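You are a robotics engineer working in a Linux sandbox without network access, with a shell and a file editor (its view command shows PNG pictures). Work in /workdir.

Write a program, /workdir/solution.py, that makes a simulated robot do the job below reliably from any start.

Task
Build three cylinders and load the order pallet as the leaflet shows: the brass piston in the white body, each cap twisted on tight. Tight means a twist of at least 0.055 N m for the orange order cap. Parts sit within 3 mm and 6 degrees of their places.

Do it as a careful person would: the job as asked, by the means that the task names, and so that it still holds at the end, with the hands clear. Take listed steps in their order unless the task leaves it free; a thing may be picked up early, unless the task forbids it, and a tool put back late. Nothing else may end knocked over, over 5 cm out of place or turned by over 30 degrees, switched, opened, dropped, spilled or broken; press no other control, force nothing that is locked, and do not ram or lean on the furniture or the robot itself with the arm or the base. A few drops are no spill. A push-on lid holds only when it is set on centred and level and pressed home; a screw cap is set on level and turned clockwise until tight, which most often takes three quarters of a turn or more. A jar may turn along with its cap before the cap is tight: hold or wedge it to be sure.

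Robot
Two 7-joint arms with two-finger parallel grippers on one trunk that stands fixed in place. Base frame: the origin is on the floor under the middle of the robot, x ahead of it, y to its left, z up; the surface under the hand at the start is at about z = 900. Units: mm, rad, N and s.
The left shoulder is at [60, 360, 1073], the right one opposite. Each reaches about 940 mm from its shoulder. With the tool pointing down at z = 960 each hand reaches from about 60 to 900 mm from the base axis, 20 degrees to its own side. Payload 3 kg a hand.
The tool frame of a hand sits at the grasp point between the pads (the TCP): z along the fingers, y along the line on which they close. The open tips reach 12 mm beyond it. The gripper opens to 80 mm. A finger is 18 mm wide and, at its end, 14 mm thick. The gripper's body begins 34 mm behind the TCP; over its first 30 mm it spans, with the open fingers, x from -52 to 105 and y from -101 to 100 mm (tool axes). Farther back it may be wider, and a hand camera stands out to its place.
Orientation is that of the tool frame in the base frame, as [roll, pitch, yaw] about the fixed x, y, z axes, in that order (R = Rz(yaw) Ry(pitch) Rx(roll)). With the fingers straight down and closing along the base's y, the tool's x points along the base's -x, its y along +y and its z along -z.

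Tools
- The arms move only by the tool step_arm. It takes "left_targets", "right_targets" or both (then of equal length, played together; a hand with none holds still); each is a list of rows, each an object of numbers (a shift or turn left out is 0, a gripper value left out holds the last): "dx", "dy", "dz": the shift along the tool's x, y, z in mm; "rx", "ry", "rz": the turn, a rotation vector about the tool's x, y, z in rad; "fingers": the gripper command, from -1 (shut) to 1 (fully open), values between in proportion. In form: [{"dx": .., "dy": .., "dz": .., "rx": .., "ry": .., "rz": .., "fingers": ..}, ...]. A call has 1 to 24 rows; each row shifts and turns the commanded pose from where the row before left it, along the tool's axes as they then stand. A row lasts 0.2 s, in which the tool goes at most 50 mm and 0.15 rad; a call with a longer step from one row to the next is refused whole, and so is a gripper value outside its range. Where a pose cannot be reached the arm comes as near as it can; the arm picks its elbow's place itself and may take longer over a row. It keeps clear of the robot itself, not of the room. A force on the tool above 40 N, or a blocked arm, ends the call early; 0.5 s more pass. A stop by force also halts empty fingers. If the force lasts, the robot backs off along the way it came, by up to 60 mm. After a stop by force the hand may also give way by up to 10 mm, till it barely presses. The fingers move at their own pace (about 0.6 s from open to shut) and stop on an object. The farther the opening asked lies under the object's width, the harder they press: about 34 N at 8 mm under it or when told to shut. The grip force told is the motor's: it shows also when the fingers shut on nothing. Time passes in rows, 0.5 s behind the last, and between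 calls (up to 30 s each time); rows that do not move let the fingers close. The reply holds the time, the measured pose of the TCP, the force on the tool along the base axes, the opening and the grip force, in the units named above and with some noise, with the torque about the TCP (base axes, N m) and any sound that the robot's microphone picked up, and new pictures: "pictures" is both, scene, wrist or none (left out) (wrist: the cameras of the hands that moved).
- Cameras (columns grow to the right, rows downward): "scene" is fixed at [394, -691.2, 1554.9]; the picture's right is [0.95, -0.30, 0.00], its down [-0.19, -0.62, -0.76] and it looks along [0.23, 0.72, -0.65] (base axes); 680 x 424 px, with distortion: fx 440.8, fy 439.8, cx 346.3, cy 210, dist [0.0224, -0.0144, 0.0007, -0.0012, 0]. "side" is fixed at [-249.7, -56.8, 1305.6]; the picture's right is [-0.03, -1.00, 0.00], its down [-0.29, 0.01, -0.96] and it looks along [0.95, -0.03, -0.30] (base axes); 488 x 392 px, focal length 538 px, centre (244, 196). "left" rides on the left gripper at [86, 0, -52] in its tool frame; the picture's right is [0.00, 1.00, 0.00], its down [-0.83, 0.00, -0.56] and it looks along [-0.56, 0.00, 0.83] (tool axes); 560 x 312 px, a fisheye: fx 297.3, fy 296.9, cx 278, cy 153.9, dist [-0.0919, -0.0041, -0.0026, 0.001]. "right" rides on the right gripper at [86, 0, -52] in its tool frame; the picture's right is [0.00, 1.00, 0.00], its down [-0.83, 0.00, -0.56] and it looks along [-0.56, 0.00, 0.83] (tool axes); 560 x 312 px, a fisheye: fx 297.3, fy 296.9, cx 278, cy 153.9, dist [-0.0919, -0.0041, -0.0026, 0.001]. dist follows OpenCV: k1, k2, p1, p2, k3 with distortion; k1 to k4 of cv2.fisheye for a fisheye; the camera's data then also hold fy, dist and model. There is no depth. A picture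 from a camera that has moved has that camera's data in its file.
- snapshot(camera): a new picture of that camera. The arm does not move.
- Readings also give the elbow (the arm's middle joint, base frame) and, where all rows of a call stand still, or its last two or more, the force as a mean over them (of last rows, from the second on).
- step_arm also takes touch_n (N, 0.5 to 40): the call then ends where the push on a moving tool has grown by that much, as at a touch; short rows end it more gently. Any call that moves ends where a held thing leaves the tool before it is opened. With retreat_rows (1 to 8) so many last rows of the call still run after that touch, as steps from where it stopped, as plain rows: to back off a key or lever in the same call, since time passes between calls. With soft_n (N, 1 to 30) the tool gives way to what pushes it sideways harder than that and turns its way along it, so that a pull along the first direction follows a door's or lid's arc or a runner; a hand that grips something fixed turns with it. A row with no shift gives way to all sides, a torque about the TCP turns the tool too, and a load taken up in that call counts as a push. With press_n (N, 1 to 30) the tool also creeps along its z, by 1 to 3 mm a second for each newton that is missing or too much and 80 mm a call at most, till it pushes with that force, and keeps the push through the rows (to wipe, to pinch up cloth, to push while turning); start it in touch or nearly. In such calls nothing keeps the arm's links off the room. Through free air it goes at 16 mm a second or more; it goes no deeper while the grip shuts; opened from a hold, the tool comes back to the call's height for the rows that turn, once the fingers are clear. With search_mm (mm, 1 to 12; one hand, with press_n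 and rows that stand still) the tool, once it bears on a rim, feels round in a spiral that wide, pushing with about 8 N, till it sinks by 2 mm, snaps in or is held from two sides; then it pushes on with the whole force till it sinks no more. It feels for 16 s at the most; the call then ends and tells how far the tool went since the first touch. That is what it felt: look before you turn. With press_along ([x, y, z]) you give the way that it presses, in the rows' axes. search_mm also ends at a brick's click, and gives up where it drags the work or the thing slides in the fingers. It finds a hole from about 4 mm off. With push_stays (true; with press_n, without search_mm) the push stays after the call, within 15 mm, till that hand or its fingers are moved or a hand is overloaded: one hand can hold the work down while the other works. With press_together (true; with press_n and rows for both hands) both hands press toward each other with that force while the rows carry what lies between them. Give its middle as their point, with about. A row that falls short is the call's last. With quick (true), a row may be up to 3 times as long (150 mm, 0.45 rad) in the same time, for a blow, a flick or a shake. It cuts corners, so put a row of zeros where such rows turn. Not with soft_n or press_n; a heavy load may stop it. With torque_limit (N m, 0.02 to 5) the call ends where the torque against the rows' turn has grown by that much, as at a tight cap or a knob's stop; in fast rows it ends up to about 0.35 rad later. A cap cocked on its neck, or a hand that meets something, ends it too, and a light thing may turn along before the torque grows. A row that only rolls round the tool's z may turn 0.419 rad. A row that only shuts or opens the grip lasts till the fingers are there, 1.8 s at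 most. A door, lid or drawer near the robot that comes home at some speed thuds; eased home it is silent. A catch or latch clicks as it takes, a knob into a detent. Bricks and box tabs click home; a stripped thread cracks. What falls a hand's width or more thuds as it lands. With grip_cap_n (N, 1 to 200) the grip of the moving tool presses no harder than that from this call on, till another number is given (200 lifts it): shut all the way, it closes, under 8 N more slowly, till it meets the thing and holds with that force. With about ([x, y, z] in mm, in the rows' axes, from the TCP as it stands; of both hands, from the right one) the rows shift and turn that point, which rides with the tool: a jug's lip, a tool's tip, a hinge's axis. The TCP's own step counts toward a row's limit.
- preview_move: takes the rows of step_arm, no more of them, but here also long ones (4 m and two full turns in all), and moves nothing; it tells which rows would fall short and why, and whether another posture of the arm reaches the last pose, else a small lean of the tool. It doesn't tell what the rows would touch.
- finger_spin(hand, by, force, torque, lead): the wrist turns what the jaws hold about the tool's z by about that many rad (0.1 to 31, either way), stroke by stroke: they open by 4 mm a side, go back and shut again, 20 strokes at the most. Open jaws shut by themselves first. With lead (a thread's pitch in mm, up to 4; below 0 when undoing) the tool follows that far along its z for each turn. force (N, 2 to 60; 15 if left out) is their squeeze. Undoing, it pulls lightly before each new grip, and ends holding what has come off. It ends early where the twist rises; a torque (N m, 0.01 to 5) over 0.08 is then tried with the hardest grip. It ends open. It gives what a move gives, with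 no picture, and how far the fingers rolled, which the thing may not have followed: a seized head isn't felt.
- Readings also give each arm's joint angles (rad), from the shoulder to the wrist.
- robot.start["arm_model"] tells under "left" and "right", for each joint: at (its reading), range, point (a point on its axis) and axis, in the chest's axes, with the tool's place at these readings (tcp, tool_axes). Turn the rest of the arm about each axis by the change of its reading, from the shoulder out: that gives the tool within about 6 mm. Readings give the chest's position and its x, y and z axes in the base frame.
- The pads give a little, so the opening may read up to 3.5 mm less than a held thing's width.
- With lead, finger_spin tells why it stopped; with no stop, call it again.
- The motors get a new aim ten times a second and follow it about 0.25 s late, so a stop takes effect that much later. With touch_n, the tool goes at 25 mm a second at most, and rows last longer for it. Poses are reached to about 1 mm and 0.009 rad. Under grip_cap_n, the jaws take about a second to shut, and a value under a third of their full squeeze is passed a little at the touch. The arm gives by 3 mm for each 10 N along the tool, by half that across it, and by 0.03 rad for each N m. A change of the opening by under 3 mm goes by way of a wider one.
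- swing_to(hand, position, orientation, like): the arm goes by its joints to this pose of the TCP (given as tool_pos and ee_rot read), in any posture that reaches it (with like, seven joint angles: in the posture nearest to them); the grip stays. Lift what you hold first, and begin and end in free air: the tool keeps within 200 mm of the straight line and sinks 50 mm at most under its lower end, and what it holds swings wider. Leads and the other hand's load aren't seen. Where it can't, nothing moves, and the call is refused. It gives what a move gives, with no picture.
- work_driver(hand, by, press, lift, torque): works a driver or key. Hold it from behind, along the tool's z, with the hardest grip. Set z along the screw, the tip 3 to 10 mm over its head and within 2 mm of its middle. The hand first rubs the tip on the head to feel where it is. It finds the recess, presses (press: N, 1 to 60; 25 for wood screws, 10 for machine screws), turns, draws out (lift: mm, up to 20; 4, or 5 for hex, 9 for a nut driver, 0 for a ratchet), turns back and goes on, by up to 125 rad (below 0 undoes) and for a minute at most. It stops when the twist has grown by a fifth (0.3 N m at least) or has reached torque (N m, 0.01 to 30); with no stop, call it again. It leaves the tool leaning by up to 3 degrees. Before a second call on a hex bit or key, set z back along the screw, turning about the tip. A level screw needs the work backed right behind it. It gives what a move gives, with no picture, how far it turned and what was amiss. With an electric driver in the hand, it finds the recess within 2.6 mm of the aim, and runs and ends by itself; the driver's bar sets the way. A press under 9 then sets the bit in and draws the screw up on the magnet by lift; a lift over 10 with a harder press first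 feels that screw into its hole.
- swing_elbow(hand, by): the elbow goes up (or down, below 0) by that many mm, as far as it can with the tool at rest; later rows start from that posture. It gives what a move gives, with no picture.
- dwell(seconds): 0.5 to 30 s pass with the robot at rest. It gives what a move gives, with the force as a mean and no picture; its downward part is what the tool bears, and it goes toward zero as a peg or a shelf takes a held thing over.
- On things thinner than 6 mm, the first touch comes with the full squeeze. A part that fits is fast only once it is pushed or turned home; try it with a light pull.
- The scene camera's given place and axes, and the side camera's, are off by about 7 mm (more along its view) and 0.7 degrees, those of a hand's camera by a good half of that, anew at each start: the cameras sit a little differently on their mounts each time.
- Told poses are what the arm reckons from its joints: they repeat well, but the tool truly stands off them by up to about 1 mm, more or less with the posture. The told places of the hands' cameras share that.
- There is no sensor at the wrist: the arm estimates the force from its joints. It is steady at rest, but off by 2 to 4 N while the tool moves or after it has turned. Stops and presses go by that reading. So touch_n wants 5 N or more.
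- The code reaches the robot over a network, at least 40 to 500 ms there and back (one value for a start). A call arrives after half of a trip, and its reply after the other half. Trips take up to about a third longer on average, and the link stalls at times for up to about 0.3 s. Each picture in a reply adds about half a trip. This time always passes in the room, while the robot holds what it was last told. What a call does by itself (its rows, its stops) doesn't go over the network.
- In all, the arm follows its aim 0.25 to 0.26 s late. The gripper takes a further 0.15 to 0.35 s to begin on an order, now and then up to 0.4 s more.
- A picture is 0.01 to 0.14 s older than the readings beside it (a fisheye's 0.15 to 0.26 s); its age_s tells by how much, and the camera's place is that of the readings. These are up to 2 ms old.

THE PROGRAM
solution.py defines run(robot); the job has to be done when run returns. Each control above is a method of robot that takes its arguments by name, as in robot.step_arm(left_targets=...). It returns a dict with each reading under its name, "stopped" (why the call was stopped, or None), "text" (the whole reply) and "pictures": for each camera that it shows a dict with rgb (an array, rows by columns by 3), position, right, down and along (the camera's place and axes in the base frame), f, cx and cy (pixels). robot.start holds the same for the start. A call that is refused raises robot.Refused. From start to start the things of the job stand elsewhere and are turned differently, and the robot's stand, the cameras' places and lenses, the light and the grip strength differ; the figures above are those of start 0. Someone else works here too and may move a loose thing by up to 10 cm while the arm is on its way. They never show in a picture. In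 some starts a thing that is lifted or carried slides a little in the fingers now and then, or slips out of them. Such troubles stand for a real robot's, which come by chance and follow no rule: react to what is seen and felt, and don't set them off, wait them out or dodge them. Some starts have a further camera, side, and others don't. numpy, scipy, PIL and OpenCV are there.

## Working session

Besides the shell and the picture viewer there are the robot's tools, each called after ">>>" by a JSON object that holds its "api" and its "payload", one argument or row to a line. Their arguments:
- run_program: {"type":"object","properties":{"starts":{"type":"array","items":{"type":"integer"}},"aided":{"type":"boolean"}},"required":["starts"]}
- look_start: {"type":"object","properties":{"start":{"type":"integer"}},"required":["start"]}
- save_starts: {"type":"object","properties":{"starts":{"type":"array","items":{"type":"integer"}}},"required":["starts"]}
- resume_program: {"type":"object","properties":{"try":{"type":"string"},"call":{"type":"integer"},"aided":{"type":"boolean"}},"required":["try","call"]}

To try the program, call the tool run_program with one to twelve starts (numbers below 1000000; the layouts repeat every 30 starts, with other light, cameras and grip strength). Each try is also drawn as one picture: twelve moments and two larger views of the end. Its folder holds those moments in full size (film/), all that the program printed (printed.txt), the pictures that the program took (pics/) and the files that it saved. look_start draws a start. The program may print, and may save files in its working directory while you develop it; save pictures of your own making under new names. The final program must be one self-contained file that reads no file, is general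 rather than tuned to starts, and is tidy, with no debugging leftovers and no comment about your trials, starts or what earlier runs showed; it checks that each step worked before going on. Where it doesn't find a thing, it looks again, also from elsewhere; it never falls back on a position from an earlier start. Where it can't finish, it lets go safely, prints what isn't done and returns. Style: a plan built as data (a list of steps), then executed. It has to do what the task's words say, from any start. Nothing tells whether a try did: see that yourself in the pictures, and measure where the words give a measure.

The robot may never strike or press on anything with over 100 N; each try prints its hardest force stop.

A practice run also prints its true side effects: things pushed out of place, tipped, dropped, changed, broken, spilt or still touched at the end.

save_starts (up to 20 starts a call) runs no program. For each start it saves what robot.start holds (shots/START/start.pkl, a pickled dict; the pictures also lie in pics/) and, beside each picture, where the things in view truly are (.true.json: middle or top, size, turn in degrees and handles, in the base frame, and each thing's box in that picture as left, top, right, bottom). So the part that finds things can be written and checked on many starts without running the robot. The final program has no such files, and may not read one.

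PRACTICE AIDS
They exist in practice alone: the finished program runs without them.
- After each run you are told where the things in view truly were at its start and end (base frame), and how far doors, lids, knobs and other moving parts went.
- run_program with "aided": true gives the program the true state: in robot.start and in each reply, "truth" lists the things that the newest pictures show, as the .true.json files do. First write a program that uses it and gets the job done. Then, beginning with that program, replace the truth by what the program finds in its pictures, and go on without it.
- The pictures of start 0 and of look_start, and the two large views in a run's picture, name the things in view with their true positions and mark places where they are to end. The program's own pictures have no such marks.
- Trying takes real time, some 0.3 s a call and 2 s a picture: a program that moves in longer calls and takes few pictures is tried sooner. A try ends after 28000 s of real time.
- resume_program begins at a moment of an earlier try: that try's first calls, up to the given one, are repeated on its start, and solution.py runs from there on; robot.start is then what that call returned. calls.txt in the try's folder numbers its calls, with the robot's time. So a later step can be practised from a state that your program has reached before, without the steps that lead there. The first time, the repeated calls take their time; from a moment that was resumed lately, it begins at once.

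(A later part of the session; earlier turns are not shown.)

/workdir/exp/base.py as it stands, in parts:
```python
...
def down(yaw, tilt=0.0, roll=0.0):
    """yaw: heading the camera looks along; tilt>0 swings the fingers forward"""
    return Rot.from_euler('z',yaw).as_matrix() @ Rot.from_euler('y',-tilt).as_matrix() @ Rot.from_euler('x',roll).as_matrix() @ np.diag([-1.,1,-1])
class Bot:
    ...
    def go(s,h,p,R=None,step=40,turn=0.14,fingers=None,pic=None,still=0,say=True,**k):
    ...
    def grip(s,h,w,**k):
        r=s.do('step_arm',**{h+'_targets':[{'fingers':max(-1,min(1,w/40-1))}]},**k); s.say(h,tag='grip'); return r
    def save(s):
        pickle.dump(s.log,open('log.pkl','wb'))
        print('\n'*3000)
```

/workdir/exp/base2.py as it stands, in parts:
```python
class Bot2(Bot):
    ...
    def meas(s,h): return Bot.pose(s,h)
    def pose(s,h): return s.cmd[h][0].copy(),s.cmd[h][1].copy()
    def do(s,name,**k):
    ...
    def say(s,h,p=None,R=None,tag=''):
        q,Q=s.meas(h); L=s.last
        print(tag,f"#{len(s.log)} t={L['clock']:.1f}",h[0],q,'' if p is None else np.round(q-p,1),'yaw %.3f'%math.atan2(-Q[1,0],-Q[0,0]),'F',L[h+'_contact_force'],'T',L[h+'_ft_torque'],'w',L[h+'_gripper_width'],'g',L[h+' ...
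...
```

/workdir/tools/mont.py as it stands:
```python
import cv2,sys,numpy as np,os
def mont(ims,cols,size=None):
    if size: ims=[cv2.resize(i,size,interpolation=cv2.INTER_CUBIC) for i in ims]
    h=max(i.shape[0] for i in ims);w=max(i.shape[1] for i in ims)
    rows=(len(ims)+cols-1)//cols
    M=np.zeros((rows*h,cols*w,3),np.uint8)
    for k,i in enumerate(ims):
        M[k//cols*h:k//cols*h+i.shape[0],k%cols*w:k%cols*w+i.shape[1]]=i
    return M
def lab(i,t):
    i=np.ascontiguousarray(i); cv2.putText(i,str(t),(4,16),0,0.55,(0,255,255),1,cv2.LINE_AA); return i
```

```bash
cd /workdir; cat > tools/show.py <<'E'
import sys,glob;sys.path.insert(0,'/workdir/tools')
from mont import *
# show.py run first last [cols] [x0 x1 y0 y1 scale]
r=sorted(glob.glob(f'/workdir/runs/{sys.argv[1]}*'))[0];a,b=int(sys.argv[2]),int(sys.argv[3])
cols=int(sys.argv[4]) if len(sys.argv)>4 else 6
x0,x1,y0,y1,s=map(float,sys.argv[5:10]) if len(sys.argv)>5 else (150,410,0,240,1.2)
fs=[f for f in sorted(glob.glob(r+'/pics/*t.png'),key=lambda f:int(os.path.basename(f).split('_')[0])) if a<=int(os.path.basename(f).split('_')[0])<=b]
ims=[lab(cv2.resize(np.clip(cv2.imread(f)[::-1,::-1][int(y0):int(y1),int(x0):int(x1)]*1.35,0,255).astype(np.uint8),None,fx=s,fy=s,interpolation=cv2.INTER_CUBIC),os.path.basename(f)[:-4]) for f in fs]
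cv2.imwrite('/tmp/a.png',mont(ims,cols));print(len(ims))
E
grep -v "^$" runs/009*/printed.txt | grep -v "pallet'\|tray'" | cut -c1-220; python3 tools/show.py 009 1 200
```

```text
 #1 t=1.8 r [ 399.7 -349.9 1199.5] [-0.3  0.1 -0.5] yaw 0.001 F [-1.9, -0.8, 1.2] T [0.08, -0.11, 0.05] w 80.1 g 0.1
 #4 t=6.7 l [762.6  73.9 927. ] [-0.  -0.4  0. ] yaw -0.784 F [1.4, 1.2, 0.1] T [-0.34, 0.24, -0.02] w 55.9 g 0.1
grip #5 t=8.4 l [762.5  74.  926.9]  yaw -0.784 F [1.1, 1.3, 0.1] T [-0.34, 0.2, -0.03] w 39.3 g 34.2
 #6 t=9.8 l [ 762.7   74.4 1009.9] [ 0.1  0.1 -0.1] yaw -0.784 F [-0.7, 1.4, 0.3] T [-0.37, -0.01, -0.07] w 39.3 g 34.2
     T {'name': 'green order body', 'centre': [764.0, 74.0, 999.0], 'yaw': 47.0, 'tilt': 0, 'foot_top_z': [987.0, 1012.0]}
 #8 t=12.8 l [552.9 -46.1 976.1] [0.  0.  0.1] yaw -0.782 F [0.8, 2.2, 0.7] T [-0.53, 0.1, -0.1] w 39.3 g 34.0
 #9 t=15.6 l [553.2 -45.8 957.7] [0.3 0.3 1.7] yaw -0.782 F [-0.9, 0.4, 2.1] T [0.01, -0.07, 0.06] w 39.3 g 33.8
     T {'name': 'green order body', 'centre': [554.0, -47.0, 947.0], 'yaw': 47.0, 'tilt': 0, 'foot_top_z': [934.0, 960.0]}
grip #10 t=16.8 l [552.8 -45.9 956.3]  yaw -0.782 F [-0.4, -1.0, 0.6] T [0.08, -0.03, 0.01] w 50.2 g 0.1
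 #11 t=17.7 l [552.6 -46.1 986.2] [-0.3  0.   0.2] yaw -0.782 F [0.5, -1.2, -1.1] T [0.18, 0.06, -0.02] w 50.2 g 0.0
     T {'name': 'green order body', 'centre': [554.0, -47.0, 947.0], 'yaw': 47.0, 'tilt': 0, 'foot_top_z': [934.0, 959.0]}
 #13 t=21.3 l [ 449.5  330.2 1199.7] [-0.5  0.2 -0.3] yaw -0.002 F [0.0, -1.3, 0.1] T [0.53, 0.02, 0.12] w 50.2 g 0.1
 #16 t=25.6 r [ 524.6 -279.8  927.4] [ 0.4 -0.6  0.1] yaw -0.787 F [0.5, -0.8, 2.1] T [0.1, 0.08, 0.14] w 30.4 g 0.1
grip #17 t=26.8 r [ 524.6 -279.8  927.6]  yaw -0.787 F [0.6, -1.0, 2.7] T [0.14, 0.01, 0.14] w 6.5 g 34.1
 #18 t=28.2 r [ 524.1 -279.7 1009.9] [-0.1 -0.5 -0.1] yaw -0.787 F [-1.0, 0.5, 1.6] T [-0.05, -0.07, 0.01] w 6.5 g 33.8
     T {'name': 'red order piston', 'centre': [523.0, -280.0, 993.0], 'yaw': 95.0, 'tilt': 2, 'foot_top_z': [982.0, 1004.0]}
 #20 t=30.9 r [554.6 -47.4 993.4] [-0.8 -0.8 -0.4] yaw -0.781 F [-1.9, -1.4, 2.7] T [0.18, -0.25, -0.03] w 6.5 g 33.6
 #21 t=33.5 r [555.2 -47.1 974.5] [-0.2 -0.5  0.7] yaw -0.781 F [2.2, 1.6, -0.9] T [-0.13, 0.28, 0.12] w 6.5 g 33.8
     T {'name': 'green order body', 'centre': [554.0, -47.0, 947.0], 'yaw': 47.0, 'tilt': 0, 'foot_top_z': [934.0, 959.0]}
     T {'name': 'red order piston', 'centre': [555.0, -47.0, 957.0], 'yaw': 95.0, 'tilt': 2, 'foot_top_z': [947.0, 968.0]}
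grip #22 t=34.7 r [555.2 -47.2 974.5]  yaw -0.781 F [2.1, 1.9, -0.7] T [-0.15, 0.3, 0.09] w 14.3 g 0.1
 #23 t=35.7 r [ 555.   -47.4 1004. ] [-0.4 -0.8  0.2] yaw -0.781 F [0.8, 1.7, -0.8] T [-0.24, 0.1, -0.11] w 14.3 g 0.1
     T {'name': 'green order body', 'centre': [554.0, -47.0, 947.0], 'yaw': 47.0, 'tilt': 0, 'foot_top_z': [934.0, 959.0]}
     T {'name': 'red order piston', 'centre': [554.0, -47.0, 948.0], 'yaw': 95.0, 'tilt': 0, 'foot_top_z': [937.0, 958.0]}
 #27 t=40.0 r [ 550.6 -174.8  925.3] [ 0.4 -0.6  0. ] yaw -0.781 F [1.5, 2.8, -0.5] T [-0.45, 0.07, 0.1] w 30.4 g 0.0
grip #28 t=41.2 r [ 550.6 -174.9  925.4]  yaw -0.786 F [1.9, 3.0, -0.7] T [-0.42, 0.16, 0.07] w 13.8 g 33.8
 #29 t=42.6 r [ 550.  -175.  1009.8] [-0.2 -0.8 -0.2] yaw -0.786 F [3.4, 1.9, -2.1] T [-0.15, 0.33, -0.02] w 13.8 g 34.1
     T {'name': 'black order spring', 'centre': [549.0, -174.0, 996.0], 'yaw': -14.0, 'tilt': 0, 'foot_top_z': [988.0, 1003.0]}
 #31 t=44.9 r [554.9 -47.  993.7] [-0.5 -0.4 -0.1] yaw -0.786 F [2.4, 1.4, -1.4] T [-0.17, 0.19, -0.1] w 13.8 g 33.8
 #32 t=47.5 r [555.5 -46.8 973.4] [ 0.1 -0.2 -0.4] yaw -0.786 F [-0.8, 0.4, 0.1] T [-0.04, 0.01, 0.27] w 13.8 g 33.6
     T {'name': 'green order body', 'centre': [554.0, -47.0, 947.0], 'yaw': 47.0, 'tilt': 0, 'foot_top_z': [934.0, 959.0]}
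     T {'name': 'red order piston', 'centre': [554.0, -47.0, 948.0], 'yaw': 95.0, 'tilt': 0, 'foot_top_z': [937.0, 958.0]}
     T {'name': 'black order spring', 'centre': [555.0, -46.0, 959.0], 'yaw': -14.0, 'tilt': 0, 'foot_top_z': [952.0, 966.0]}
grip #33 t=48.7 r [555.6 -46.8 973.7]  yaw -0.786 F [-0.6, 0.2, 0.7] T [-0.1, 0.0, 0.23] w 21.6 g 0.0
 #34 t=49.7 r [ 555.   -46.7 1003.7] [-0.4 -0.1 -0.1] yaw -0.786 F [-1.4, -1.1, -1.0] T [0.16, -0.11, 0.13] w 21.6 g 0.1
     T {'name': 'green order body', 'centre': [554.0, -47.0, 947.0], 'yaw': 47.0, 'tilt': 0, 'foot_top_z': [934.0, 959.0]}
     T {'name': 'red order piston', 'centre': [554.0, -47.0, 948.0], 'yaw': 95.0, 'tilt': 0, 'foot_top_z': [937.0, 958.0]}
     T {'name': 'black order spring', 'centre': [555.0, -46.0, 949.0], 'yaw': -14.0, 'tilt': 0, 'foot_top_z': [942.0, 956.0]}
 #38 t=54.2 r [ 448.2 -149.6  921.3] [ 0.  -0.4 -0.5] yaw -0.786 F [0.7, -0.9, 0.8] T [-0.05, 0.13, 0.16] w 55.6 g 0.1
grip #39 t=55.9 r [ 448.2 -149.5  921.4]  yaw -0.786 F [0.3, -0.6, 0.5] T [-0.08, 0.12, 0.15] w 38.7 g 33.6
 #40 t=57.3 r [ 447.4 -149.8 1009.7] [-0.8 -0.6 -0.3] yaw -0.786 F [-1.1, 0.0, -1.9] T [0.0, -0.07, 0.03] w 38.7 g 33.8
     T {'name': 'orange order cap', 'centre': [447.0, -149.0, 997.0], 'yaw': 45.0, 'tilt': 1, 'foot_top_z': [992.0, 1001.0]}
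 #42 t=59.6 r [555.2 -46.6 990.7] [-0.2  0.  -0.6] yaw -0.786 F [-1.1, 0.4, -0.3] T [-0.07, -0.1, 0.09] w 38.7 g 34.3
STOPPED stopped in row 10 (right hand): the force on the tool changed by as much as was asked; the commanded pose now lies on the row's line, as far along as the tool got
   >> step_arm ["stopped in row 10 (right hand): the force on the tool changed by as much as was asked; the commanded pose now lies on the row's line, as far along as the tool got"]
 #43 t=62.3 r [555.8 -46.7 976.3] [ 0.4 -0.1  5. ] yaw -0.786 F [1.2, 0.5, 1.4] T [0.06, 0.16, -0.02] w 38.7 g 33.9
     T {'name': 'green order body', 'centre': [554.0, -47.0, 947.0], 'yaw': 47.0, 'tilt': 0, 'foot_top_z': [934.0, 960.0]}
     T {'name': 'red order piston', 'centre': [554.0, -47.0, 948.0], 'yaw': 95.0, 'tilt': 0, 'foot_top_z': [937.0, 958.0]}
     T {'name': 'black order spring', 'centre': [555.0, -46.0, 949.0], 'yaw': -14.0, 'tilt': 0, 'foot_top_z': [942.0, 956.0]}
     T {'name': 'orange order cap', 'centre': [555.0, -46.0, 963.0], 'yaw': 45.0, 'tilt': 1, 'foot_top_z': [959.0, 968.0]}
23
```

View /tmp/a.png

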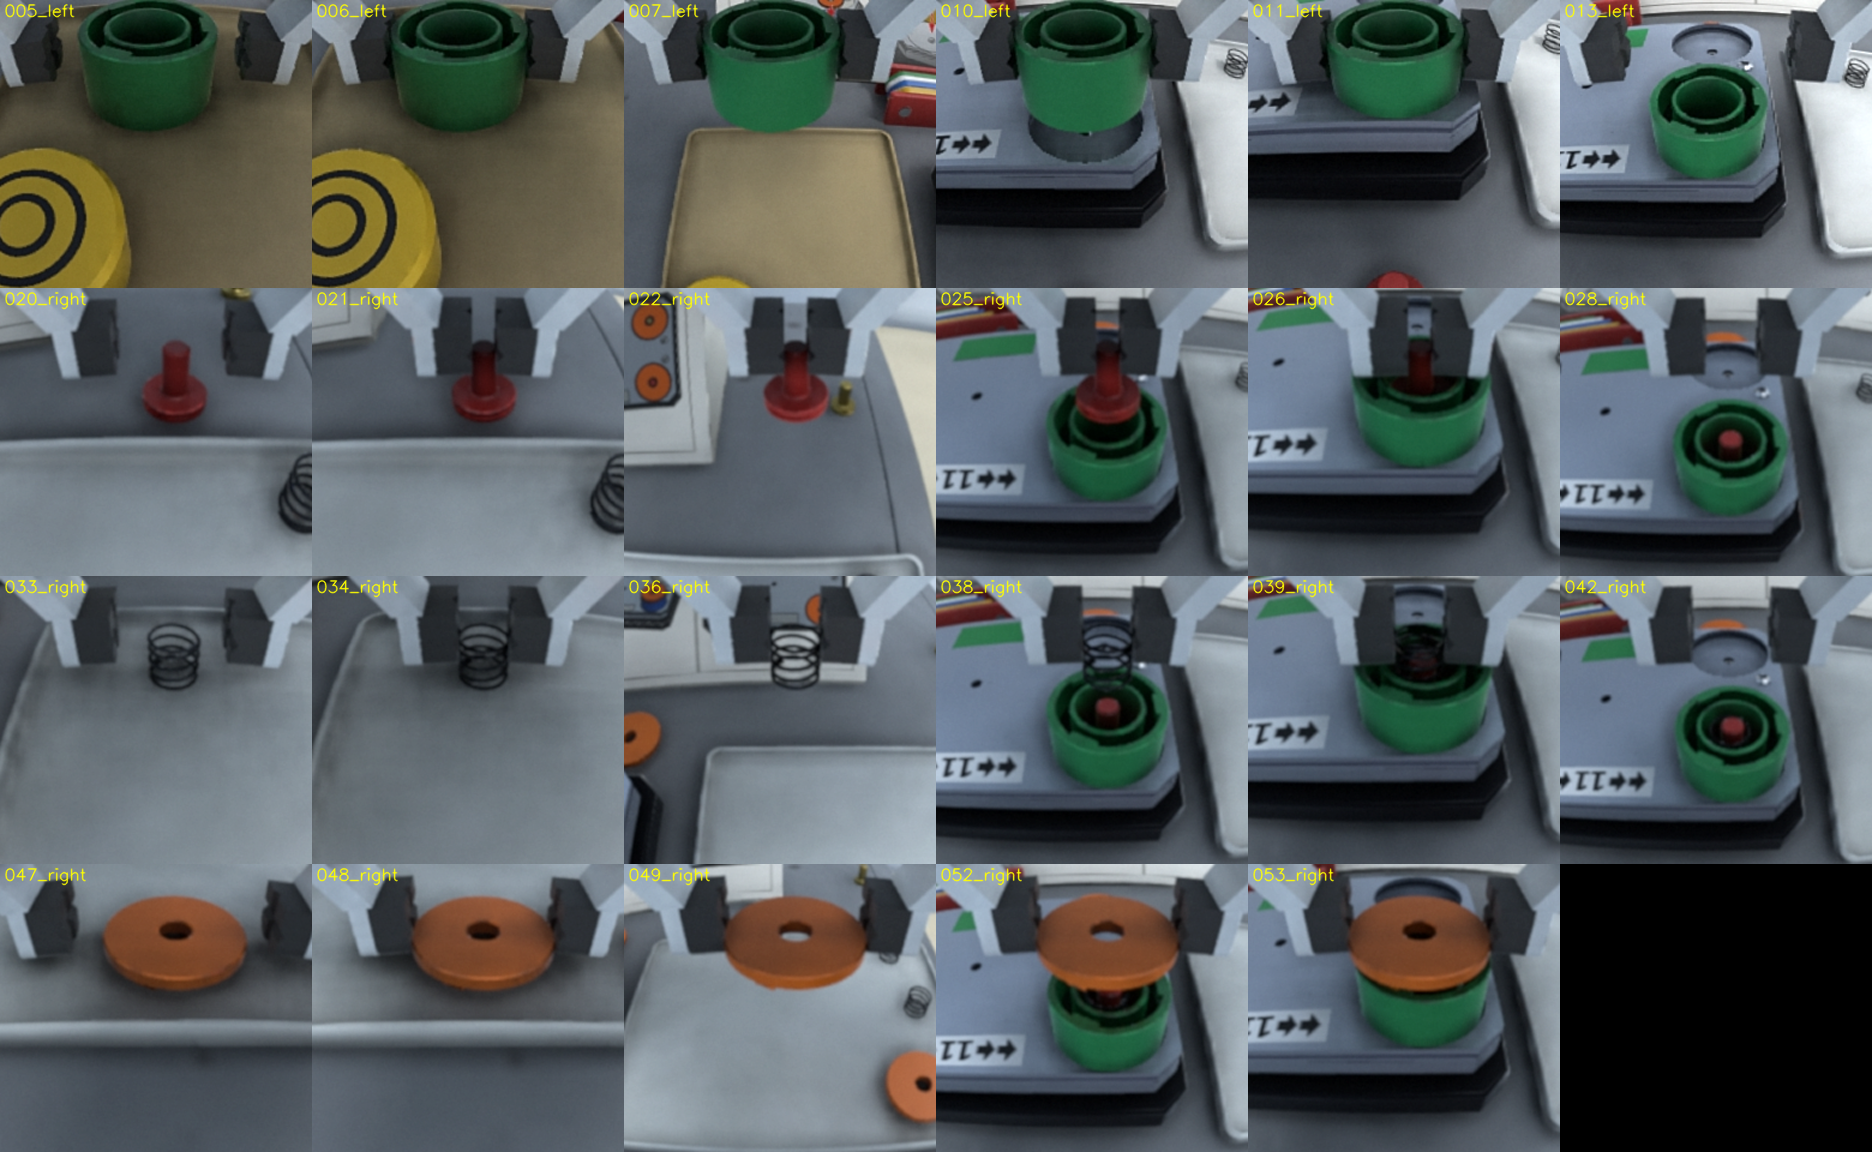

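```bash
cd /workdir
cat > exp/e6.py <<'E'
def run(robot):
    b=Bot2(robot); h=b.h='right'
    def tr():
        T=b.last['truth']; T=T['things'] if isinstance(T,dict) else T
        print('      ',[(t['name'][:6],t['yaw'],t['tilt'],t['foot_top_z']) for t in T if abs(t['centre'][0]-554)<8 and abs(t['centre'][1]+47)<8])
    print(b.last['text'].split('allow')[-1][:60])
    for i in range(14):
        r=b.do('step_arm',right_targets=[{'rz':0.07}]*2,press_n=6,pictures='wrist' if i%3==0 else 'none'); b.say(h); tr()
    b.save()
E
cat exp/base.py exp/base2.py exp/e6.py > solution.py
```

```text
(no output)
```

>>> {"api": "resume_program", "payload": {
  "try": "009_start0",
  "call": 43,
  "aided": true
}}

```text
start 0: the program ran to its end; ended at 75 s after 14 calls; force stops 0; side effects: po cap1 is still touched; picture: runs/010_start0/film.png
truly, at the start (base frame, mm): green order body middle [764.0, 73.0, 916.0], turned 47.0 degrees; red order piston middle [512.0, -4.0, 910.0], turned -92.0 degrees; black order spring middle [433.0, -243.0, 911.0], turned -142.0 degrees; white order body middle [865.0, 160.0, 911.0], turned 42.0 degrees; brass order piston middle [557.0, -362.0, 910.0], turned 174.0 degrees; black order spring middle [472.0, -273.0, 911.0], turned 51.0 degrees; blue order body middle [810.0, 203.0, 912.0], turned -99.0 degrees; red order piston middle [523.0, -280.0, 910.0], turned 92.0 degrees; black order spring middle [549.0, -175.0, 911.0], turned -14.0 degrees; data carrier middle [738.0, 132.0, 913.0], turned -135.0 degrees; orange order cap middle [647.0, -137.0, 904.0], turned -141.0 degrees; orange order cap middle [447.0, -150.0, 908.0], turned 45.0 degrees; orange order cap middle [400.0, -197.0, 908.0], turned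 45.0 degrees; order parts tray middle [479.0, -183.0, 904.0], turned -135.0 degrees; order pallet middle [618.0, -30.0, 920.0], turned 135.0 degrees; order leaflet middle [794.0, -192.0, 1033.0], turned -135.0 degrees
truly, at the end (base frame, mm): green order body middle [556.0, -47.0, 947.0], turned 36.0 degrees; red order piston middle [512.0, -4.0, 910.0], turned -92.0 degrees; black order spring middle [433.0, -243.0, 911.0], turned -142.0 degrees; white order body middle [865.0, 160.0, 911.0], turned 42.0 degrees; brass order piston middle [557.0, -362.0, 910.0], turned 174.0 degrees; black order spring middle [472.0, -273.0, 911.0], turned 51.0 degrees; blue order body middle [810.0, 203.0, 912.0], turned -99.0 degrees; red order piston middle [557.0, -47.0, 948.0], turned 85.0 degrees; black order spring middle [558.0, -47.0, 949.0], turned -22.0 degrees; data carrier middle [738.0, 132.0, 913.0], turned -135.0 degrees; orange order cap middle [647.0, -137.0, 904.0], turned -141.0 degrees; orange order cap middle [556.0, -47.0, 960.0], turned -40.0 degrees; orange order cap middle [400.0, -197.0, 908.0], turned 45.0 degrees; order pallet middle [619.0, -30.0, 920.0], turned 135.0 degrees; order parts tray middle [479.0, -183.0, 904.0], turned -135.0 degrees; hex key set middle [739.0, -74.0, 914.0], turned -135.0 degrees
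```

```bash
cd /workdir; grep -v "^$" runs/010*/printed.txt | cut -c1-260
```

```text
 a turn about the tool's z of: [0.698, -5.585]
chest positio
 #1 t=63.3 r [555.7 -46.7 976.2]  yaw -0.922 F [0.1, -1.0, 3.9] T [-0.01, -0.06, 0.07] w 38.7 g 33.8
       [('green ', 46.0, 0, [934.0, 960.0]), ('red or', 94.0, 0, [937.0, 958.0]), ('black ', -15.0, 0, [942.0, 956.0]), ('orange', 37.0, 1, [959.0, 967.0])]
 #2 t=64.2 r [555.8 -47.4 976.2]  yaw -1.060 F [-0.4, -2.1, 4.8] T [0.09, 0.09, -0.1] w 38.7 g 34.3
       [('green ', 45.0, 0, [934.0, 959.0]), ('red or', 93.0, 0, [937.0, 958.0]), ('black ', -15.0, 0, [942.0, 956.0]), ('orange', 29.0, 1, [958.0, 967.0])]
 #3 t=65.2 r [555.3 -47.4 976. ]  yaw -1.208 F [-1.2, -2.6, 5.9] T [0.13, -0.03, 0.04] w 38.7 g 34.0
       [('green ', 44.0, 1, [934.0, 960.0]), ('red or', 92.0, 1, [937.0, 958.0]), ('black ', -16.0, 1, [942.0, 956.0]), ('orange', 21.0, 1, [958.0, 967.0])]
 #4 t=66.2 r [555.5 -47.7 976. ]  yaw -1.348 F [-1.1, -0.3, 5.7] T [-0.11, 0.1, -0.03] w 38.7 g 33.9
       [('green ', 43.0, 0, [934.0, 959.0]), ('red or', 92.0, 0, [937.0, 958.0]), ('black ', -17.0, 0, [942.0, 956.0]), ('orange', 13.0, 1, [958.0, 967.0])]
 #5 t=67.2 r [555.6 -47.7 976. ]  yaw -1.487 F [-0.9, -3.5, 6.3] T [0.15, 0.19, 0.0] w 38.7 g 33.7
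       [('green ', 43.0, 0, [934.0, 959.0]), ('red or', 91.0, 0, [937.0, 958.0]), ('black ', -18.0, 0, [942.0, 956.0]), ('orange', 5.0, 1, [958.0, 967.0])]
 #6 t=68.1 r [555.3 -47.7 975.8]  yaw -1.625 F [-0.1, -1.5, 3.8] T [-0.01, 0.17, 0.02] w 38.7 g 33.6
       [('green ', 42.0, 0, [934.0, 960.0]), ('red or', 90.0, 0, [937.0, 958.0]), ('black ', -19.0, 0, [942.0, 956.0]), ('orange', -3.0, 1, [958.0, 967.0])]
 #7 t=69.1 r [554.6 -47.2 973.1]  yaw -1.763 F [-1.3, -1.6, -1.2] T [-0.01, -0.12, -0.13] w 38.7 g 34.3
       [('green ', 44.0, 0, [934.0, 960.0]), ('red or', 93.0, 0, [938.0, 959.0]), ('black ', -14.0, 0, [942.0, 957.0]), ('orange', -11.0, 1, [956.0, 965.0])]
 #8 t=70.1 r [555.3 -47.4 972.4]  yaw -1.901 F [-2.8, -1.7, 5.8] T [0.19, -0.1, -0.12] w 38.7 g 34.2
       [('green ', 45.0, 0, [934.0, 959.0]), ('red or', 94.0, 0, [937.0, 958.0]), ('black ', -13.0, 0, [942.0, 956.0]), ('orange', -19.0, 0, [955.0, 964.0])]
 #9 t=71.0 r [555.2 -47.5 972.1]  yaw -2.048 F [-1.9, -1.7, 3.4] T [0.11, -0.1, -0.1] w 38.7 g 34.2
       [('green ', 43.0, 0, [934.0, 959.0]), ('red or', 93.0, 0, [937.0, 958.0]), ('black ', -14.0, 0, [942.0, 956.0]), ('orange', -27.0, 0, [955.0, 964.0])]
 #10 t=72.0 r [555.1 -47.3 971.8]  yaw -2.182 F [0.4, -2.1, 4.6] T [0.14, 0.13, -0.16] w 38.7 g 34.3
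       [('green ', 40.0, 0, [934.0, 959.0]), ('red or', 89.0, 0, [937.0, 958.0]), ('black ', -18.0, 0, [942.0, 956.0]), ('orange', -35.0, 0, [955.0, 964.0])]
   >> step_arm ['right hand out of reach, approached as far as the arm can: row 2 (row 2: joint 7 at its end (1 is at the shoulder); short by 0.0 mm and 0.052 rad)']
 #11 t=73.0 r [555.3 -47.1 971.6]  yaw -2.273 F [-0.1, -2.2, 6.4] T [0.18, 0.09, -0.1] w 38.7 g 33.8
       [('green ', 36.0, 0, [934.0, 960.0]), ('red or', 85.0, 0, [937.0, 958.0]), ('black ', -22.0, 0, [942.0, 956.0]), ('orange', -40.0, 1, [955.0, 964.0])]
   >> step_arm ['right hand out of reach, approached as far as the arm can: row 1 (row 1: joint 7 at its end (1 is at the shoulder); short by 0.0 mm and 0.07 rad)']
 #12 t=73.8 r [555.4 -47.1 971.6]  yaw -2.273 F [-0.3, -1.8, 6.0] T [0.19, 0.05, -0.11] w 38.7 g 33.9
       [('green ', 36.0, 0, [934.0, 960.0]), ('red or', 85.0, 0, [937.0, 958.0]), ('black ', -22.0, 0, [942.0, 956.0]), ('orange', -40.0, 1, [955.0, 964.0])]
   >> step_arm ['right hand out of reach, approached as far as the arm can: row 1 (row 1: joint 7 at its end (1 is at the shoulder); short by 0.0 mm and 0.07 rad)']
 #13 t=74.5 r [555.3 -47.4 971.5]  yaw -2.273 F [-0.1, -0.9, 5.5] T [0.06, -0.01, -0.06] w 38.7 g 33.9
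       [('green ', 36.0, 0, [934.0, 959.0]), ('red or', 85.0, 0, [937.0, 958.0]), ('black ', -22.0, 0, [942.0, 956.0]), ('orange', -40.0, 0, [955.0, 964.0])]
   >> step_arm ['right hand out of reach, approached as far as the arm can: row 1 (row 1: joint 7 at its end (1 is at the shoulder); short by 0.0 mm and 0.07 rad)']
 #14 t=75.3 r [555.3 -47.3 971.5]  yaw -2.273 F [-0.1, -1.0, 5.6] T [0.07, -0.01, -0.07] w 38.7 g 34.2
       [('green ', 36.0, 0, [934.0, 959.0]), ('red or', 85.0, 0, [937.0, 958.0]), ('black ', -22.0, 0, [942.0, 956.0]), ('orange', -40.0, 0, [955.0, 964.0])]
```

```bash
cd /workdir; cat > exp/e6.py <<'E'
def run(robot):
    b=Bot2(robot); h=b.h='right'
    def tr(tag=''):
        T=b.last['truth']; T=T['things'] if isinstance(T,dict) else T
        g=[t for t in T if 'green' in t['name']][0]; c=[t for t in T if 'cap' in t['name'] and abs(t['centre'][0]-554)<12 and abs(t['centre'][1]+47)<12][0]
        pl=[t for t in T if 'pallet' in t['name']]
        L=b.last;Q=b.meas(h)[1]
        print(tag,len(b.log),'yaw %.0f'%math.degrees(math.atan2(-Q[1,0],-Q[0,0])),L['right_tool_pos'],'body',g['yaw'],g['centre'][:2],'cap',c['yaw'],c['foot_top_z'],'rel',(c['yaw']-g['yaw']+180)%360-180,'F',L['right_contact_force'],'Tz',L['right_ft_torque'][2],pl and (pl[0]['centre'][:2],pl[0]['yaw']))
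    p,R=b.pose(h)
    b.go(h,p+[0,0,6],R); b.go(h,p+[-0.7,0,6],down(math.radians(100))); tr()
    b.go(h,p+[-0.7,0,-6],None,step=2,touch_n=6); tr()
    for press,n in ((5,12),(10,4),(15,4),(22,4),(30,4)):
        for i in range(n):
            r=b.do('step_arm',right_targets=[{'rz':0.07}]*2,press_n=press); tr(press)
    b.do('snapshot',camera='right')
    b.grip(h,50); tr()
    b.go(h,b.pose(h)[0]+[0,0,30],None,pic='wrist'); tr()
    b.save()
E
cat exp/base.py exp/base2.py exp/e6.py > solution.py
```

```text
(no output)
```

>>> {"api": "resume_program", "payload": {
  "try": "009_start0",
  "call": 43,
  "aided": true
}}

```text
start 0: the program ran to its end; ended at 100 s after 34 calls; force stops 0; side effects: none; picture: runs/011_start0/film.png
truly, at the start (base frame, mm): green order body middle [764.0, 73.0, 916.0], turned 47.0 degrees; red order piston middle [512.0, -4.0, 910.0], turned -92.0 degrees; black order spring middle [433.0, -243.0, 911.0], turned -142.0 degrees; white order body middle [865.0, 160.0, 911.0], turned 42.0 degrees; brass order piston middle [557.0, -362.0, 910.0], turned 174.0 degrees; black order spring middle [472.0, -273.0, 911.0], turned 51.0 degrees; blue order body middle [810.0, 203.0, 912.0], turned -99.0 degrees; red order piston middle [523.0, -280.0, 910.0], turned 92.0 degrees; black order spring middle [549.0, -175.0, 911.0], turned -14.0 degrees; data carrier middle [738.0, 132.0, 913.0], turned -135.0 degrees; orange order cap middle [647.0, -137.0, 904.0], turned -141.0 degrees; orange order cap middle [447.0, -150.0, 908.0], turned 45.0 degrees; orange order cap middle [400.0, -197.0, 908.0], turned 45.0 degrees; order parts tray middle [479.0, -183.0, 904.0], turned -135.0 degrees; order pallet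 middle [618.0, -30.0, 920.0], turned 135.0 degrees; order leaflet middle [794.0, -192.0, 1033.0], turned -135.0 degrees
truly, at the end (base frame, mm): green order body middle [556.0, -46.0, 947.0], turned -125.0 degrees; red order piston middle [512.0, -4.0, 910.0], turned -92.0 degrees; black order spring middle [433.0, -243.0, 911.0], turned -142.0 degrees; white order body middle [865.0, 160.0, 911.0], turned 42.0 degrees; brass order piston middle [557.0, -362.0, 910.0], turned 174.0 degrees; black order spring middle [472.0, -273.0, 911.0], turned 51.0 degrees; blue order body middle [810.0, 203.0, 912.0], turned -99.0 degrees; black order spring middle [555.0, -47.0, 949.0], turned 174.0 degrees; data carrier middle [738.0, 132.0, 913.0], turned -135.0 degrees; orange order cap middle [647.0, -137.0, 904.0], turned -141.0 degrees; orange order cap middle [556.0, -46.0, 960.0], turned -33.0 degrees; orange order cap middle [400.0, -197.0, 908.0], turned 45.0 degrees; order pallet middle [620.0, -30.0, 920.0], turned 135.0 degrees; order parts tray middle [479.0, -183.0, 904.0], turned -135.0 degrees; hex key set middle [739.0, -74.0, 914.0], turned -135.0 degrees; order body tray middle [744.0, 82.0, 904.0], turned -135.0 degrees
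```

```bash
cd /workdir; grep -v "^$" runs/011*/printed.txt | cut -c1-260 | sed 's/\.0\([], ]\)/\1/g'
```

```text
 #1 t=63.2 r [555.5 -46.9 982. ] [-0.5 -0.2 -0.4] yaw -0.786 F [-0.3, -0.6, 0.3] T [0.12, -0.02, -0.03] w 38.7 g 33.8
 #2 t=67.8 r [555.2 -46.7 981.9] [-0.1  0.  -0.5] yaw 1.748 F [-1.3, 0.6, 0.4] T [-0.07, 0.14, 0.29] w 38.7 g 34.2
 2 yaw 100 [555.2, -46.7, 981.9] body 47 [554, -47] cap -170 [964, 973] rel 143 F [-1.3, 0.6, 0.4] Tz 0.29 ([618, -30], 135.0)
STOPPED stopped in row 5 (right hand): the force on the tool changed by as much as was asked; the commanded pose now lies on the row's line, as far along as the tool got
   >> step_arm ["stopped in row 5 (right hand): the force on the tool changed by as much as was asked; the commanded pose now lies on the row's line, as far along as the tool got"]
 #3 t=69.4 r [555.5 -46.8 976.1] [ 0.2 -0.1  5.7] yaw 1.748 F [-0.5, 1.3, 1.6] T [-0.14, -0.1, 0.01] w 38.7 g 33.6
 3 yaw 100 [555.5, -46.8, 976.1] body 47 [554, -47] cap -170 [959, 967] rel 143 F [-0.5, 1.3, 1.6] Tz 0.01 ([618, -30], 135.0)
5 4 yaw 92 [555.3, -46.4, 975.8] body 46 [554, -47] cap -178 [958, 967] rel 136 F [-0.8, -0.9, 5.2] Tz 0.13 ([618, -30], 135.0)
5 5 yaw 84 [555.2, -47, 973.9] body 46 [555, -47] cap 174 [956, 966] rel 128 F [-0.3, 0, 0.6] Tz 0.06 ([618, -30], 135.0)
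5 6 yaw 76 [555.2, -46.5, 972.9] body 45 [555, -47] cap 166 [955, 964] rel 121 F [-0.1, -0.5, 4.8] Tz 0.06 ([618, -30], 135.0)
5 7 yaw 68 [555.3, -46.9, 972.9] body 45 [555, -48] cap 158 [955, 964] rel 113 F [-1.9, -1.1, 4.9] Tz -0.09 ([618, -30], 135.0)
5 8 yaw 60 [555.3, -46.8, 972.8] body 43 [555, -47] cap 150 [955, 964] rel 107 F [-1, 0.3, 4.6] Tz -0.05 ([618, -30], 135.0)
5 9 yaw 52 [555.5, -46.7, 972.8] body 38 [555, -47] cap 142 [955, 964] rel 104 F [-0.7, -0.1, 4.6] Tz -0.11 ([618, -30], 135.0)
5 10 yaw 44 [555.5, -46.6, 972.6] body 34 [555, -47] cap 134 [955, 964] rel 100 F [0.2, -1.5, 6.6] Tz 0.01 ([618, -30], 135.0)
5 11 yaw 36 [555.6, -46.5, 972.7] body 26 [555, -47] cap 126 [955, 964] rel 100 F [0, -1.2, 5.1] Tz -0.07 ([618, -30], 135.0)
5 12 yaw 28 [555.7, -47, 972.7] body 18 [555, -47] cap 118 [955, 964] rel 100 F [-0.7, -0.8, 5.1] Tz -0.14 ([618, -30], 135.0)
5 13 yaw 20 [555.6, -46.8, 972.7] body 11 [555, -47] cap 110 [955, 964] rel 99 F [0.1, 0.5, 4.1] Tz -0.08 ([618, -30], 135.0)
5 14 yaw 12 [555.8, -47, 972.8] body 5 [555, -47] cap 102 [955, 964] rel 97 F [0.7, 0.1, 3.2] Tz -0.19 ([618, -30], 135.0)
5 15 yaw 4 [555.6, -46.7, 972.8] body 1 [555, -47] cap 94 [955, 964] rel 93 F [-2.5, -2.8, 6.3] Tz -0.2 ([618, -30], 135.0)
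10 16 yaw -4 [555.6, -46.8, 972.7] body -7 [555, -47] cap 86 [955, 964] rel 93 F [-1.4, -0.9, 9.9] Tz -0.28 ([618, -30], 135.0)
10 17 yaw -12 [555.4, -46.8, 972.6] body -15 [555, -47] cap 78 [955, 964] rel 93 F [-2, -3.3, 9.1] Tz -0.27 ([618, -30], 135.0)
10 18 yaw -20 [555.2, -46.3, 972.5] body -23 [554, -46] cap 70 [955, 964] rel 93 F [-3.7, -4.6, 12.3] Tz -0.12 ([618, -30], 135.0)
10 19 yaw -28 [555.3, -46.6, 972.5] body -31 [555, -46] cap 62 [955, 964] rel 93 F [-3.2, -3.3, 9.5] Tz -0.23 ([618, -30], 135.0)
15 20 yaw -36 [555.3, -46.5, 972.4] body -39 [555, -46] cap 54 [955, 964] rel 93 F [-3.9, -5.9, 14.4] Tz -0.28 ([618, -30], 135.0)
15 21 yaw -44 [555.1, -46.5, 972.4] body -47 [555, -46] cap 46 [955, 963] rel 93 F [-2, -4.6, 16.8] Tz -0.27 ([618, -30], 135.0)
15 22 yaw -52 [555.1, -46.5, 972.4] body -55 [555, -46] cap 38 [955, 964] rel 93 F [-1.9, -4.4, 13.4] Tz -0.27 ([618, -30], 135.0)
15 23 yaw -60 [555.2, -46.6, 972.4] body -63 [555, -46] cap 30 [955, 964] rel 93 F [-4.9, -5.8, 15.1] Tz -0.19 ([619, -30], 135.0)
22 24 yaw -68 [555.5, -46.5, 972.1] body -70 [555, -46] cap 22 [955, 963] rel 92 F [-2.8, -4.3, 20.7] Tz -0.19 ([619, -30], 135.0)
22 25 yaw -76 [555.4, -46.5, 972.1] body -79 [555, -46] cap 14 [955, 963] rel 93 F [-2.1, -4.9, 21.6] Tz -0.25 ([619, -30], 135.0)
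22 26 yaw -84 [555.2, -46.2, 972.1] body -86 [555, -46] cap 7 [955, 964] rel 93 F [-3.2, -3.2, 20.5] Tz -0.14 ([619, -30], 135.0)
22 27 yaw -92 [555.1, -46.4, 971.9] body -94 [555, -46] cap -1 [955, 964] rel 93 F [-3.7, -5.9, 22.1] Tz -0.27 ([619, -30], 135.0)
30 28 yaw -100 [555, -46.3, 971.6] body -101 [555, -46] cap -9 [955, 964] rel 92 F [-9.6, -6.7, 32.2] Tz -0.15 ([619, -30], 135.0)
30 29 yaw -108 [555.2, -46.3, 971.4] body -109 [556, -46] cap -17 [955, 964] rel 92 F [-8.3, -5.1, 29.7] Tz -0.27 ([619, -30], 135.0)
30 30 yaw -116 [555.1, -46.1, 971] body -117 [555, -46] cap -25 [955, 964] rel 92 F [-5.9, -3, 29.7] Tz -0.33 ([619, -30], 135.0)
30 31 yaw -124 [555.4, -46.4, 970.8] body -125 [556, -46] cap -33 [955, 964] rel 92 F [-4.8, -3.3, 28.9] Tz -0.27 ([619, -30], 135.0)
grip #33 t=99.1 r [555.6 -46.4 971.3]  yaw -2.172 F [2.8, -1.6, -0.5] T [0.09, -0.08, -0.42] w 49.9 g 0.0
 33 yaw -124 [555.6, -46.4, 971.3] body -125 [556, -46] cap -33 [955, 964] rel 92 F [2.8, -1.6, -0.5] Tz -0.42 ([620, -30], 135.0)
 #34 t=99.8 r [554.9 -46.3 988.2] [ -0.5   0.1 -12.6] yaw -2.172 F [1.5, -0.7, -2.1] T [0.09, -0.32, -0.42] w 49.9 g 0.1
 34 yaw -124 [554.9, -46.3, 988.2] body -125 [556, -46] cap -33 [955, 964] rel 92 F [1.5, -0.7, -2.1] Tz -0.42 ([620, -30], 135.0)
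```

```bash
cd /workdir
cat > exp/e7.py <<'E'
def run(robot):
    b=Bot2(robot); h=b.h='right'
    def tr(tag=''):
        T=b.last['truth']; T=T['things'] if isinstance(T,dict) else T
        L=b.last;Q=b.meas(h)[1];p=L['right_tool_pos']
        g=[t for t in T if 'green' in t['name']]; c=[t for t in T if 'cap' in t['name'] and abs(t['centre'][0]-p[0])<12 and abs(t['centre'][1]-p[1])<12]
        if not(g and c): print(tag,'unseen'); return 999
        g,c=g[0],c[0]; rel=(c['yaw']-g['yaw']+180)%360-180
        print(tag,len(b.log),'yaw %.1f'%math.degrees(math.atan2(-Q[1,0],-Q[0,0])),'body',g['yaw'],g['foot_top_z'],'cap',c['yaw'],c['foot_top_z'],'rel',rel,'F',L['right_contact_force'])
        return rel
    def tz(n=5):
        a=np.array([[r['left_ft_torque'][2],r['right_ft_torque'][2]] for r in (b.do('dwell',seconds=0.5) for i in range(n))]); return 'TzL %.3f TzR %.3f'%tuple(a.mean(0))
    p,R=b.pose(h)
    b.go(h,p+[0,0,6],R); b.go(h,p+[-0.7,0,6],down(math.radians(100)))
    b.go(h,p+[-0.7,0,-6],None,step=2,touch_n=6)
    for i in range(8):
        r=b.do('step_arm',right_targets=[{'rz':0.07}]*2,press_n=5)
        if tr()<109: break
    b.go(h,b.pose(h)[0]+[0,0,40],None,step=10,pic='wrist'); tr('lifted')
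    b.go(h,[450,0,1150],down(math.radians(0)),pic='wrist'); tr()
    Rl=down(-math.pi/2,math.pi/2)
    c=np.array([450-2.5,0.5,1150-2.3-12-13.5])
    b.go('left',c+[0,120,0],Rl,fingers=0.6); b.go('left',c,Rl,step=15,pic='both'); b.grip('left',0,pictures='both'); tr(tz())
    for i in range(16):
        r=b.do('step_arm',right_targets=[{'rz':0.035}]); tr(tz(4))
    b.do('snapshot',camera='left')
    b.save()
E
cat exp/base.py exp/base2.py exp/e7.py > solution.py
```

```text
(no output)
```

>>> {"api": "resume_program", "payload": {
  "try": "009_start0",
  "call": 43,
  "aided": true
}}

```text
start 0: the program ran to its end; ended at 171 s after 99 calls; force stops 0; side effects: po body0 is still touched; po cap1 is still touched; picture: runs/012_start0/film.png
truly, at the start (base frame, mm): green order body middle [764.0, 73.0, 916.0], turned 47.0 degrees; red order piston middle [512.0, -4.0, 910.0], turned -92.0 degrees; black order spring middle [433.0, -243.0, 911.0], turned -142.0 degrees; white order body middle [865.0, 160.0, 911.0], turned 42.0 degrees; brass order piston middle [557.0, -362.0, 910.0], turned 174.0 degrees; black order spring middle [472.0, -273.0, 911.0], turned 51.0 degrees; blue order body middle [810.0, 203.0, 912.0], turned -99.0 degrees; red order piston middle [523.0, -280.0, 910.0], turned 92.0 degrees; black order spring middle [549.0, -175.0, 911.0], turned -14.0 degrees; data carrier middle [738.0, 132.0, 913.0], turned -135.0 degrees; orange order cap middle [647.0, -137.0, 904.0], turned -141.0 degrees; orange order cap middle [447.0, -150.0, 908.0], turned 45.0 degrees; orange order cap middle [400.0, -197.0, 908.0], turned 45.0 degrees; order parts tray middle [479.0, -183.0, 904.0], turned -135.0 degrees; order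 pallet middle [618.0, -30.0, 920.0], turned 135.0 degrees; order leaflet middle [794.0, -192.0, 1033.0], turned -135.0 degrees
truly, at the end (base frame, mm): green order body middle [447.0, 1.0, 1123.0], turned -22.0 degrees; red order piston middle [512.0, -4.0, 910.0], turned -92.0 degrees; black order spring middle [433.0, -243.0, 911.0], turned -142.0 degrees; white order body middle [865.0, 160.0, 911.0], turned 42.0 degrees; brass order piston middle [557.0, -362.0, 910.0], turned 174.0 degrees; black order spring middle [472.0, -273.0, 911.0], turned 51.0 degrees; blue order body middle [810.0, 203.0, 912.0], turned -99.0 degrees; black order spring middle [448.0, 1.0, 1125.0], turned -82.0 degrees; data carrier middle [738.0, 132.0, 913.0], turned -135.0 degrees; orange order cap middle [647.0, -137.0, 904.0], turned -141.0 degrees; orange order cap middle [447.0, 2.0, 1136.0], turned 71.0 degrees; orange order cap middle [400.0, -197.0, 908.0], turned 45.0 degrees; order pallet middle [618.0, -30.0, 920.0], turned 135.0 degrees; order parts tray middle [479.0, -183.0, 904.0], turned -135.0 degrees; hex key set middle [739.0, -74.0, 914.0], turned -135.0 degrees; order body tray middle [744.0, 82.0, 904.0], turned -135.0 degrees
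```

```bash
cd /workdir; grep -v "^$" runs/012*/printed.txt | cut -c1-260 | sed 's/\.0\([], ]\)/\1/g' | tail -n +5; python3 tools/show.py 012 1 400 4 120 440 0 240 1.5
```

```text
 #3 t=69.4 r [555.5 -46.8 976.1] [ 0.2 -0.1  5.7] yaw 1.748 F [-0.5, 1.3, 1.6] T [-0.14, -0.1, 0.01] w 38.7 g 33.6
 4 yaw 92.1 body 46 [934, 960] cap -178 [958, 967] rel 136 F [-0.8, -0.9, 5.2]
 5 yaw 84.1 body 46 [934, 961] cap 174 [956, 966] rel 128 F [-0.3, 0, 0.6]
 6 yaw 75.9 body 45 [934, 960] cap 166 [955, 964] rel 121 F [-0.8, -1.5, 6.3]
 7 yaw 67.9 body 45 [934, 959] cap 158 [955, 964] rel 113 F [-0.6, 0.2, 4.4]
 8 yaw 60 body 42 [934, 959] cap 150 [955, 964] rel 108 F [-1.1, 0.1, 4.9]
 #9 t=75.6 r [ 555.5  -46.9 1010.7] [ 0.2 -0.1 -2.1] yaw 1.050 F [-1.5, -1.7, -0.5] T [0.14, -0.16, -0.08] w 38.7 g 33.9
lifted 9 yaw 60.1 body 42 [972, 997] cap 150 [993, 1002] rel 108 F [-1.5, -1.7, -0.5]
 #10 t=77.8 r [ 450.4   -0.2 1148.7] [ 0.4 -0.2 -1.3] yaw 0.002 F [1.5, 0.3, 0.6] T [-0.01, -0.12, -0.23] w 38.7 g 33.9
 10 yaw 0.1 body -18 [1110, 1136] cap 90 [1131, 1140] rel 108 F [1.5, 0.3, 0.6]
 #11 t=81.4 l [ 446.8  120.4 1122.3] [-0.7 -0.1  0.1] yaw -1.664 F [-2, 2.7, -2.1] T [-0.5, 0.19, 0.31] w 64.2 g 0.1
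 #12 t=83.5 l [ 448.1    0.4 1121.8] [ 0.6 -0.1 -0.4] yaw -0.992 F [-2.7, 2.3, -0.7] T [-0.3, 0.21, 0.3] w 64.2 g 0.1
grip #13 t=85.5 l [ 448.5    0.6 1121.5]  yaw 0.075 F [-0.2, 2.3, -2] T [-0.36, 0.26, 0.32] w 39.3 g 33.7
TzL 0.344 TzR -0.248 18 yaw 0.2 body -18 [1110, 1136] cap 90 [1131, 1140] rel 108 F [-1.9, 0.7, -0.3]
TzL 0.260 TzR -0.253 23 yaw -2.1 body -18 [1110, 1136] cap 88 [1132, 1141] rel 106 F [-2.9, 0.2, -1.1]
TzL 0.280 TzR -0.207 28 yaw -4 body -18 [1110, 1136] cap 86 [1131, 1140] rel 104 F [-1.9, -1.1, 0.1]
TzL 0.270 TzR -0.102 33 yaw -6.1 body -18 [1110, 1136] cap 84 [1131, 1140] rel 102 F [-2.3, -1.7, 0.1]
TzL 0.297 TzR -0.117 38 yaw -7.8 body -18 [1110, 1136] cap 82 [1131, 1140] rel 100 F [-2.7, -0.7, -1.6]
TzL 0.245 TzR -0.122 43 yaw -10.1 body -18 [1110, 1136] cap 80 [1131, 1141] rel 98 F [-2.7, -0.7, -0.4]
TzL 0.300 TzR -0.120 48 yaw -11.9 body -18 [1110, 1136] cap 78 [1131, 1140] rel 96 F [-2.6, -1, 1.1]
TzL 0.375 TzR -0.180 53 yaw -13.9 body -18 [1110, 1136] cap 76 [1131, 1140] rel 94 F [-2.4, -0.7, 0.1]
TzL 0.160 TzR -0.140 58 yaw -15.6 body -18 [1110, 1136] cap 74 [1131, 1140] rel 92 F [-1.9, -1.7, 0.4]
TzL -0.145 TzR 0.223 63 yaw -17.3 body -19 [1110, 1136] cap 73 [1131, 1140] rel 92 F [-5.1, -3, 0.1]
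TzL 0.095 TzR 0.143 68 yaw -19.4 body -20 [1110, 1136] cap 73 [1131, 1140] rel 93 F [-2.6, -3.2, -0.3]
TzL 0.043 TzR 0.065 73 yaw -21.5 body -20 [1110, 1136] cap 73 [1131, 1140] rel 93 F [-1.2, -1.7, 0.9]
TzL 0.060 TzR 0.028 78 yaw -23.8 body -20 [1110, 1136] cap 73 [1131, 1140] rel 93 F [-3.1, -2.4, 1]
TzL 0.130 TzR 0.090 83 yaw -25.7 body -20 [1110, 1136] cap 73 [1131, 1140] rel 93 F [-1.6, -3.8, 1.1]
TzL -0.005 TzR 0.170 88 yaw -27.6 body -20 [1110, 1136] cap 72 [1131, 1140] rel 92 F [0.7, -3.3, -1.7]
TzL -0.020 TzR 0.195 93 yaw -29.6 body -20 [1111, 1136] cap 72 [1132, 1140] rel 92 F [1.9, -3.1, -0.4]
TzL -0.185 TzR 0.148 98 yaw -31.4 body -22 [1110, 1136] cap 71 [1131, 1140] rel 93 F [0.6, -2.2, -0.7]
6
```

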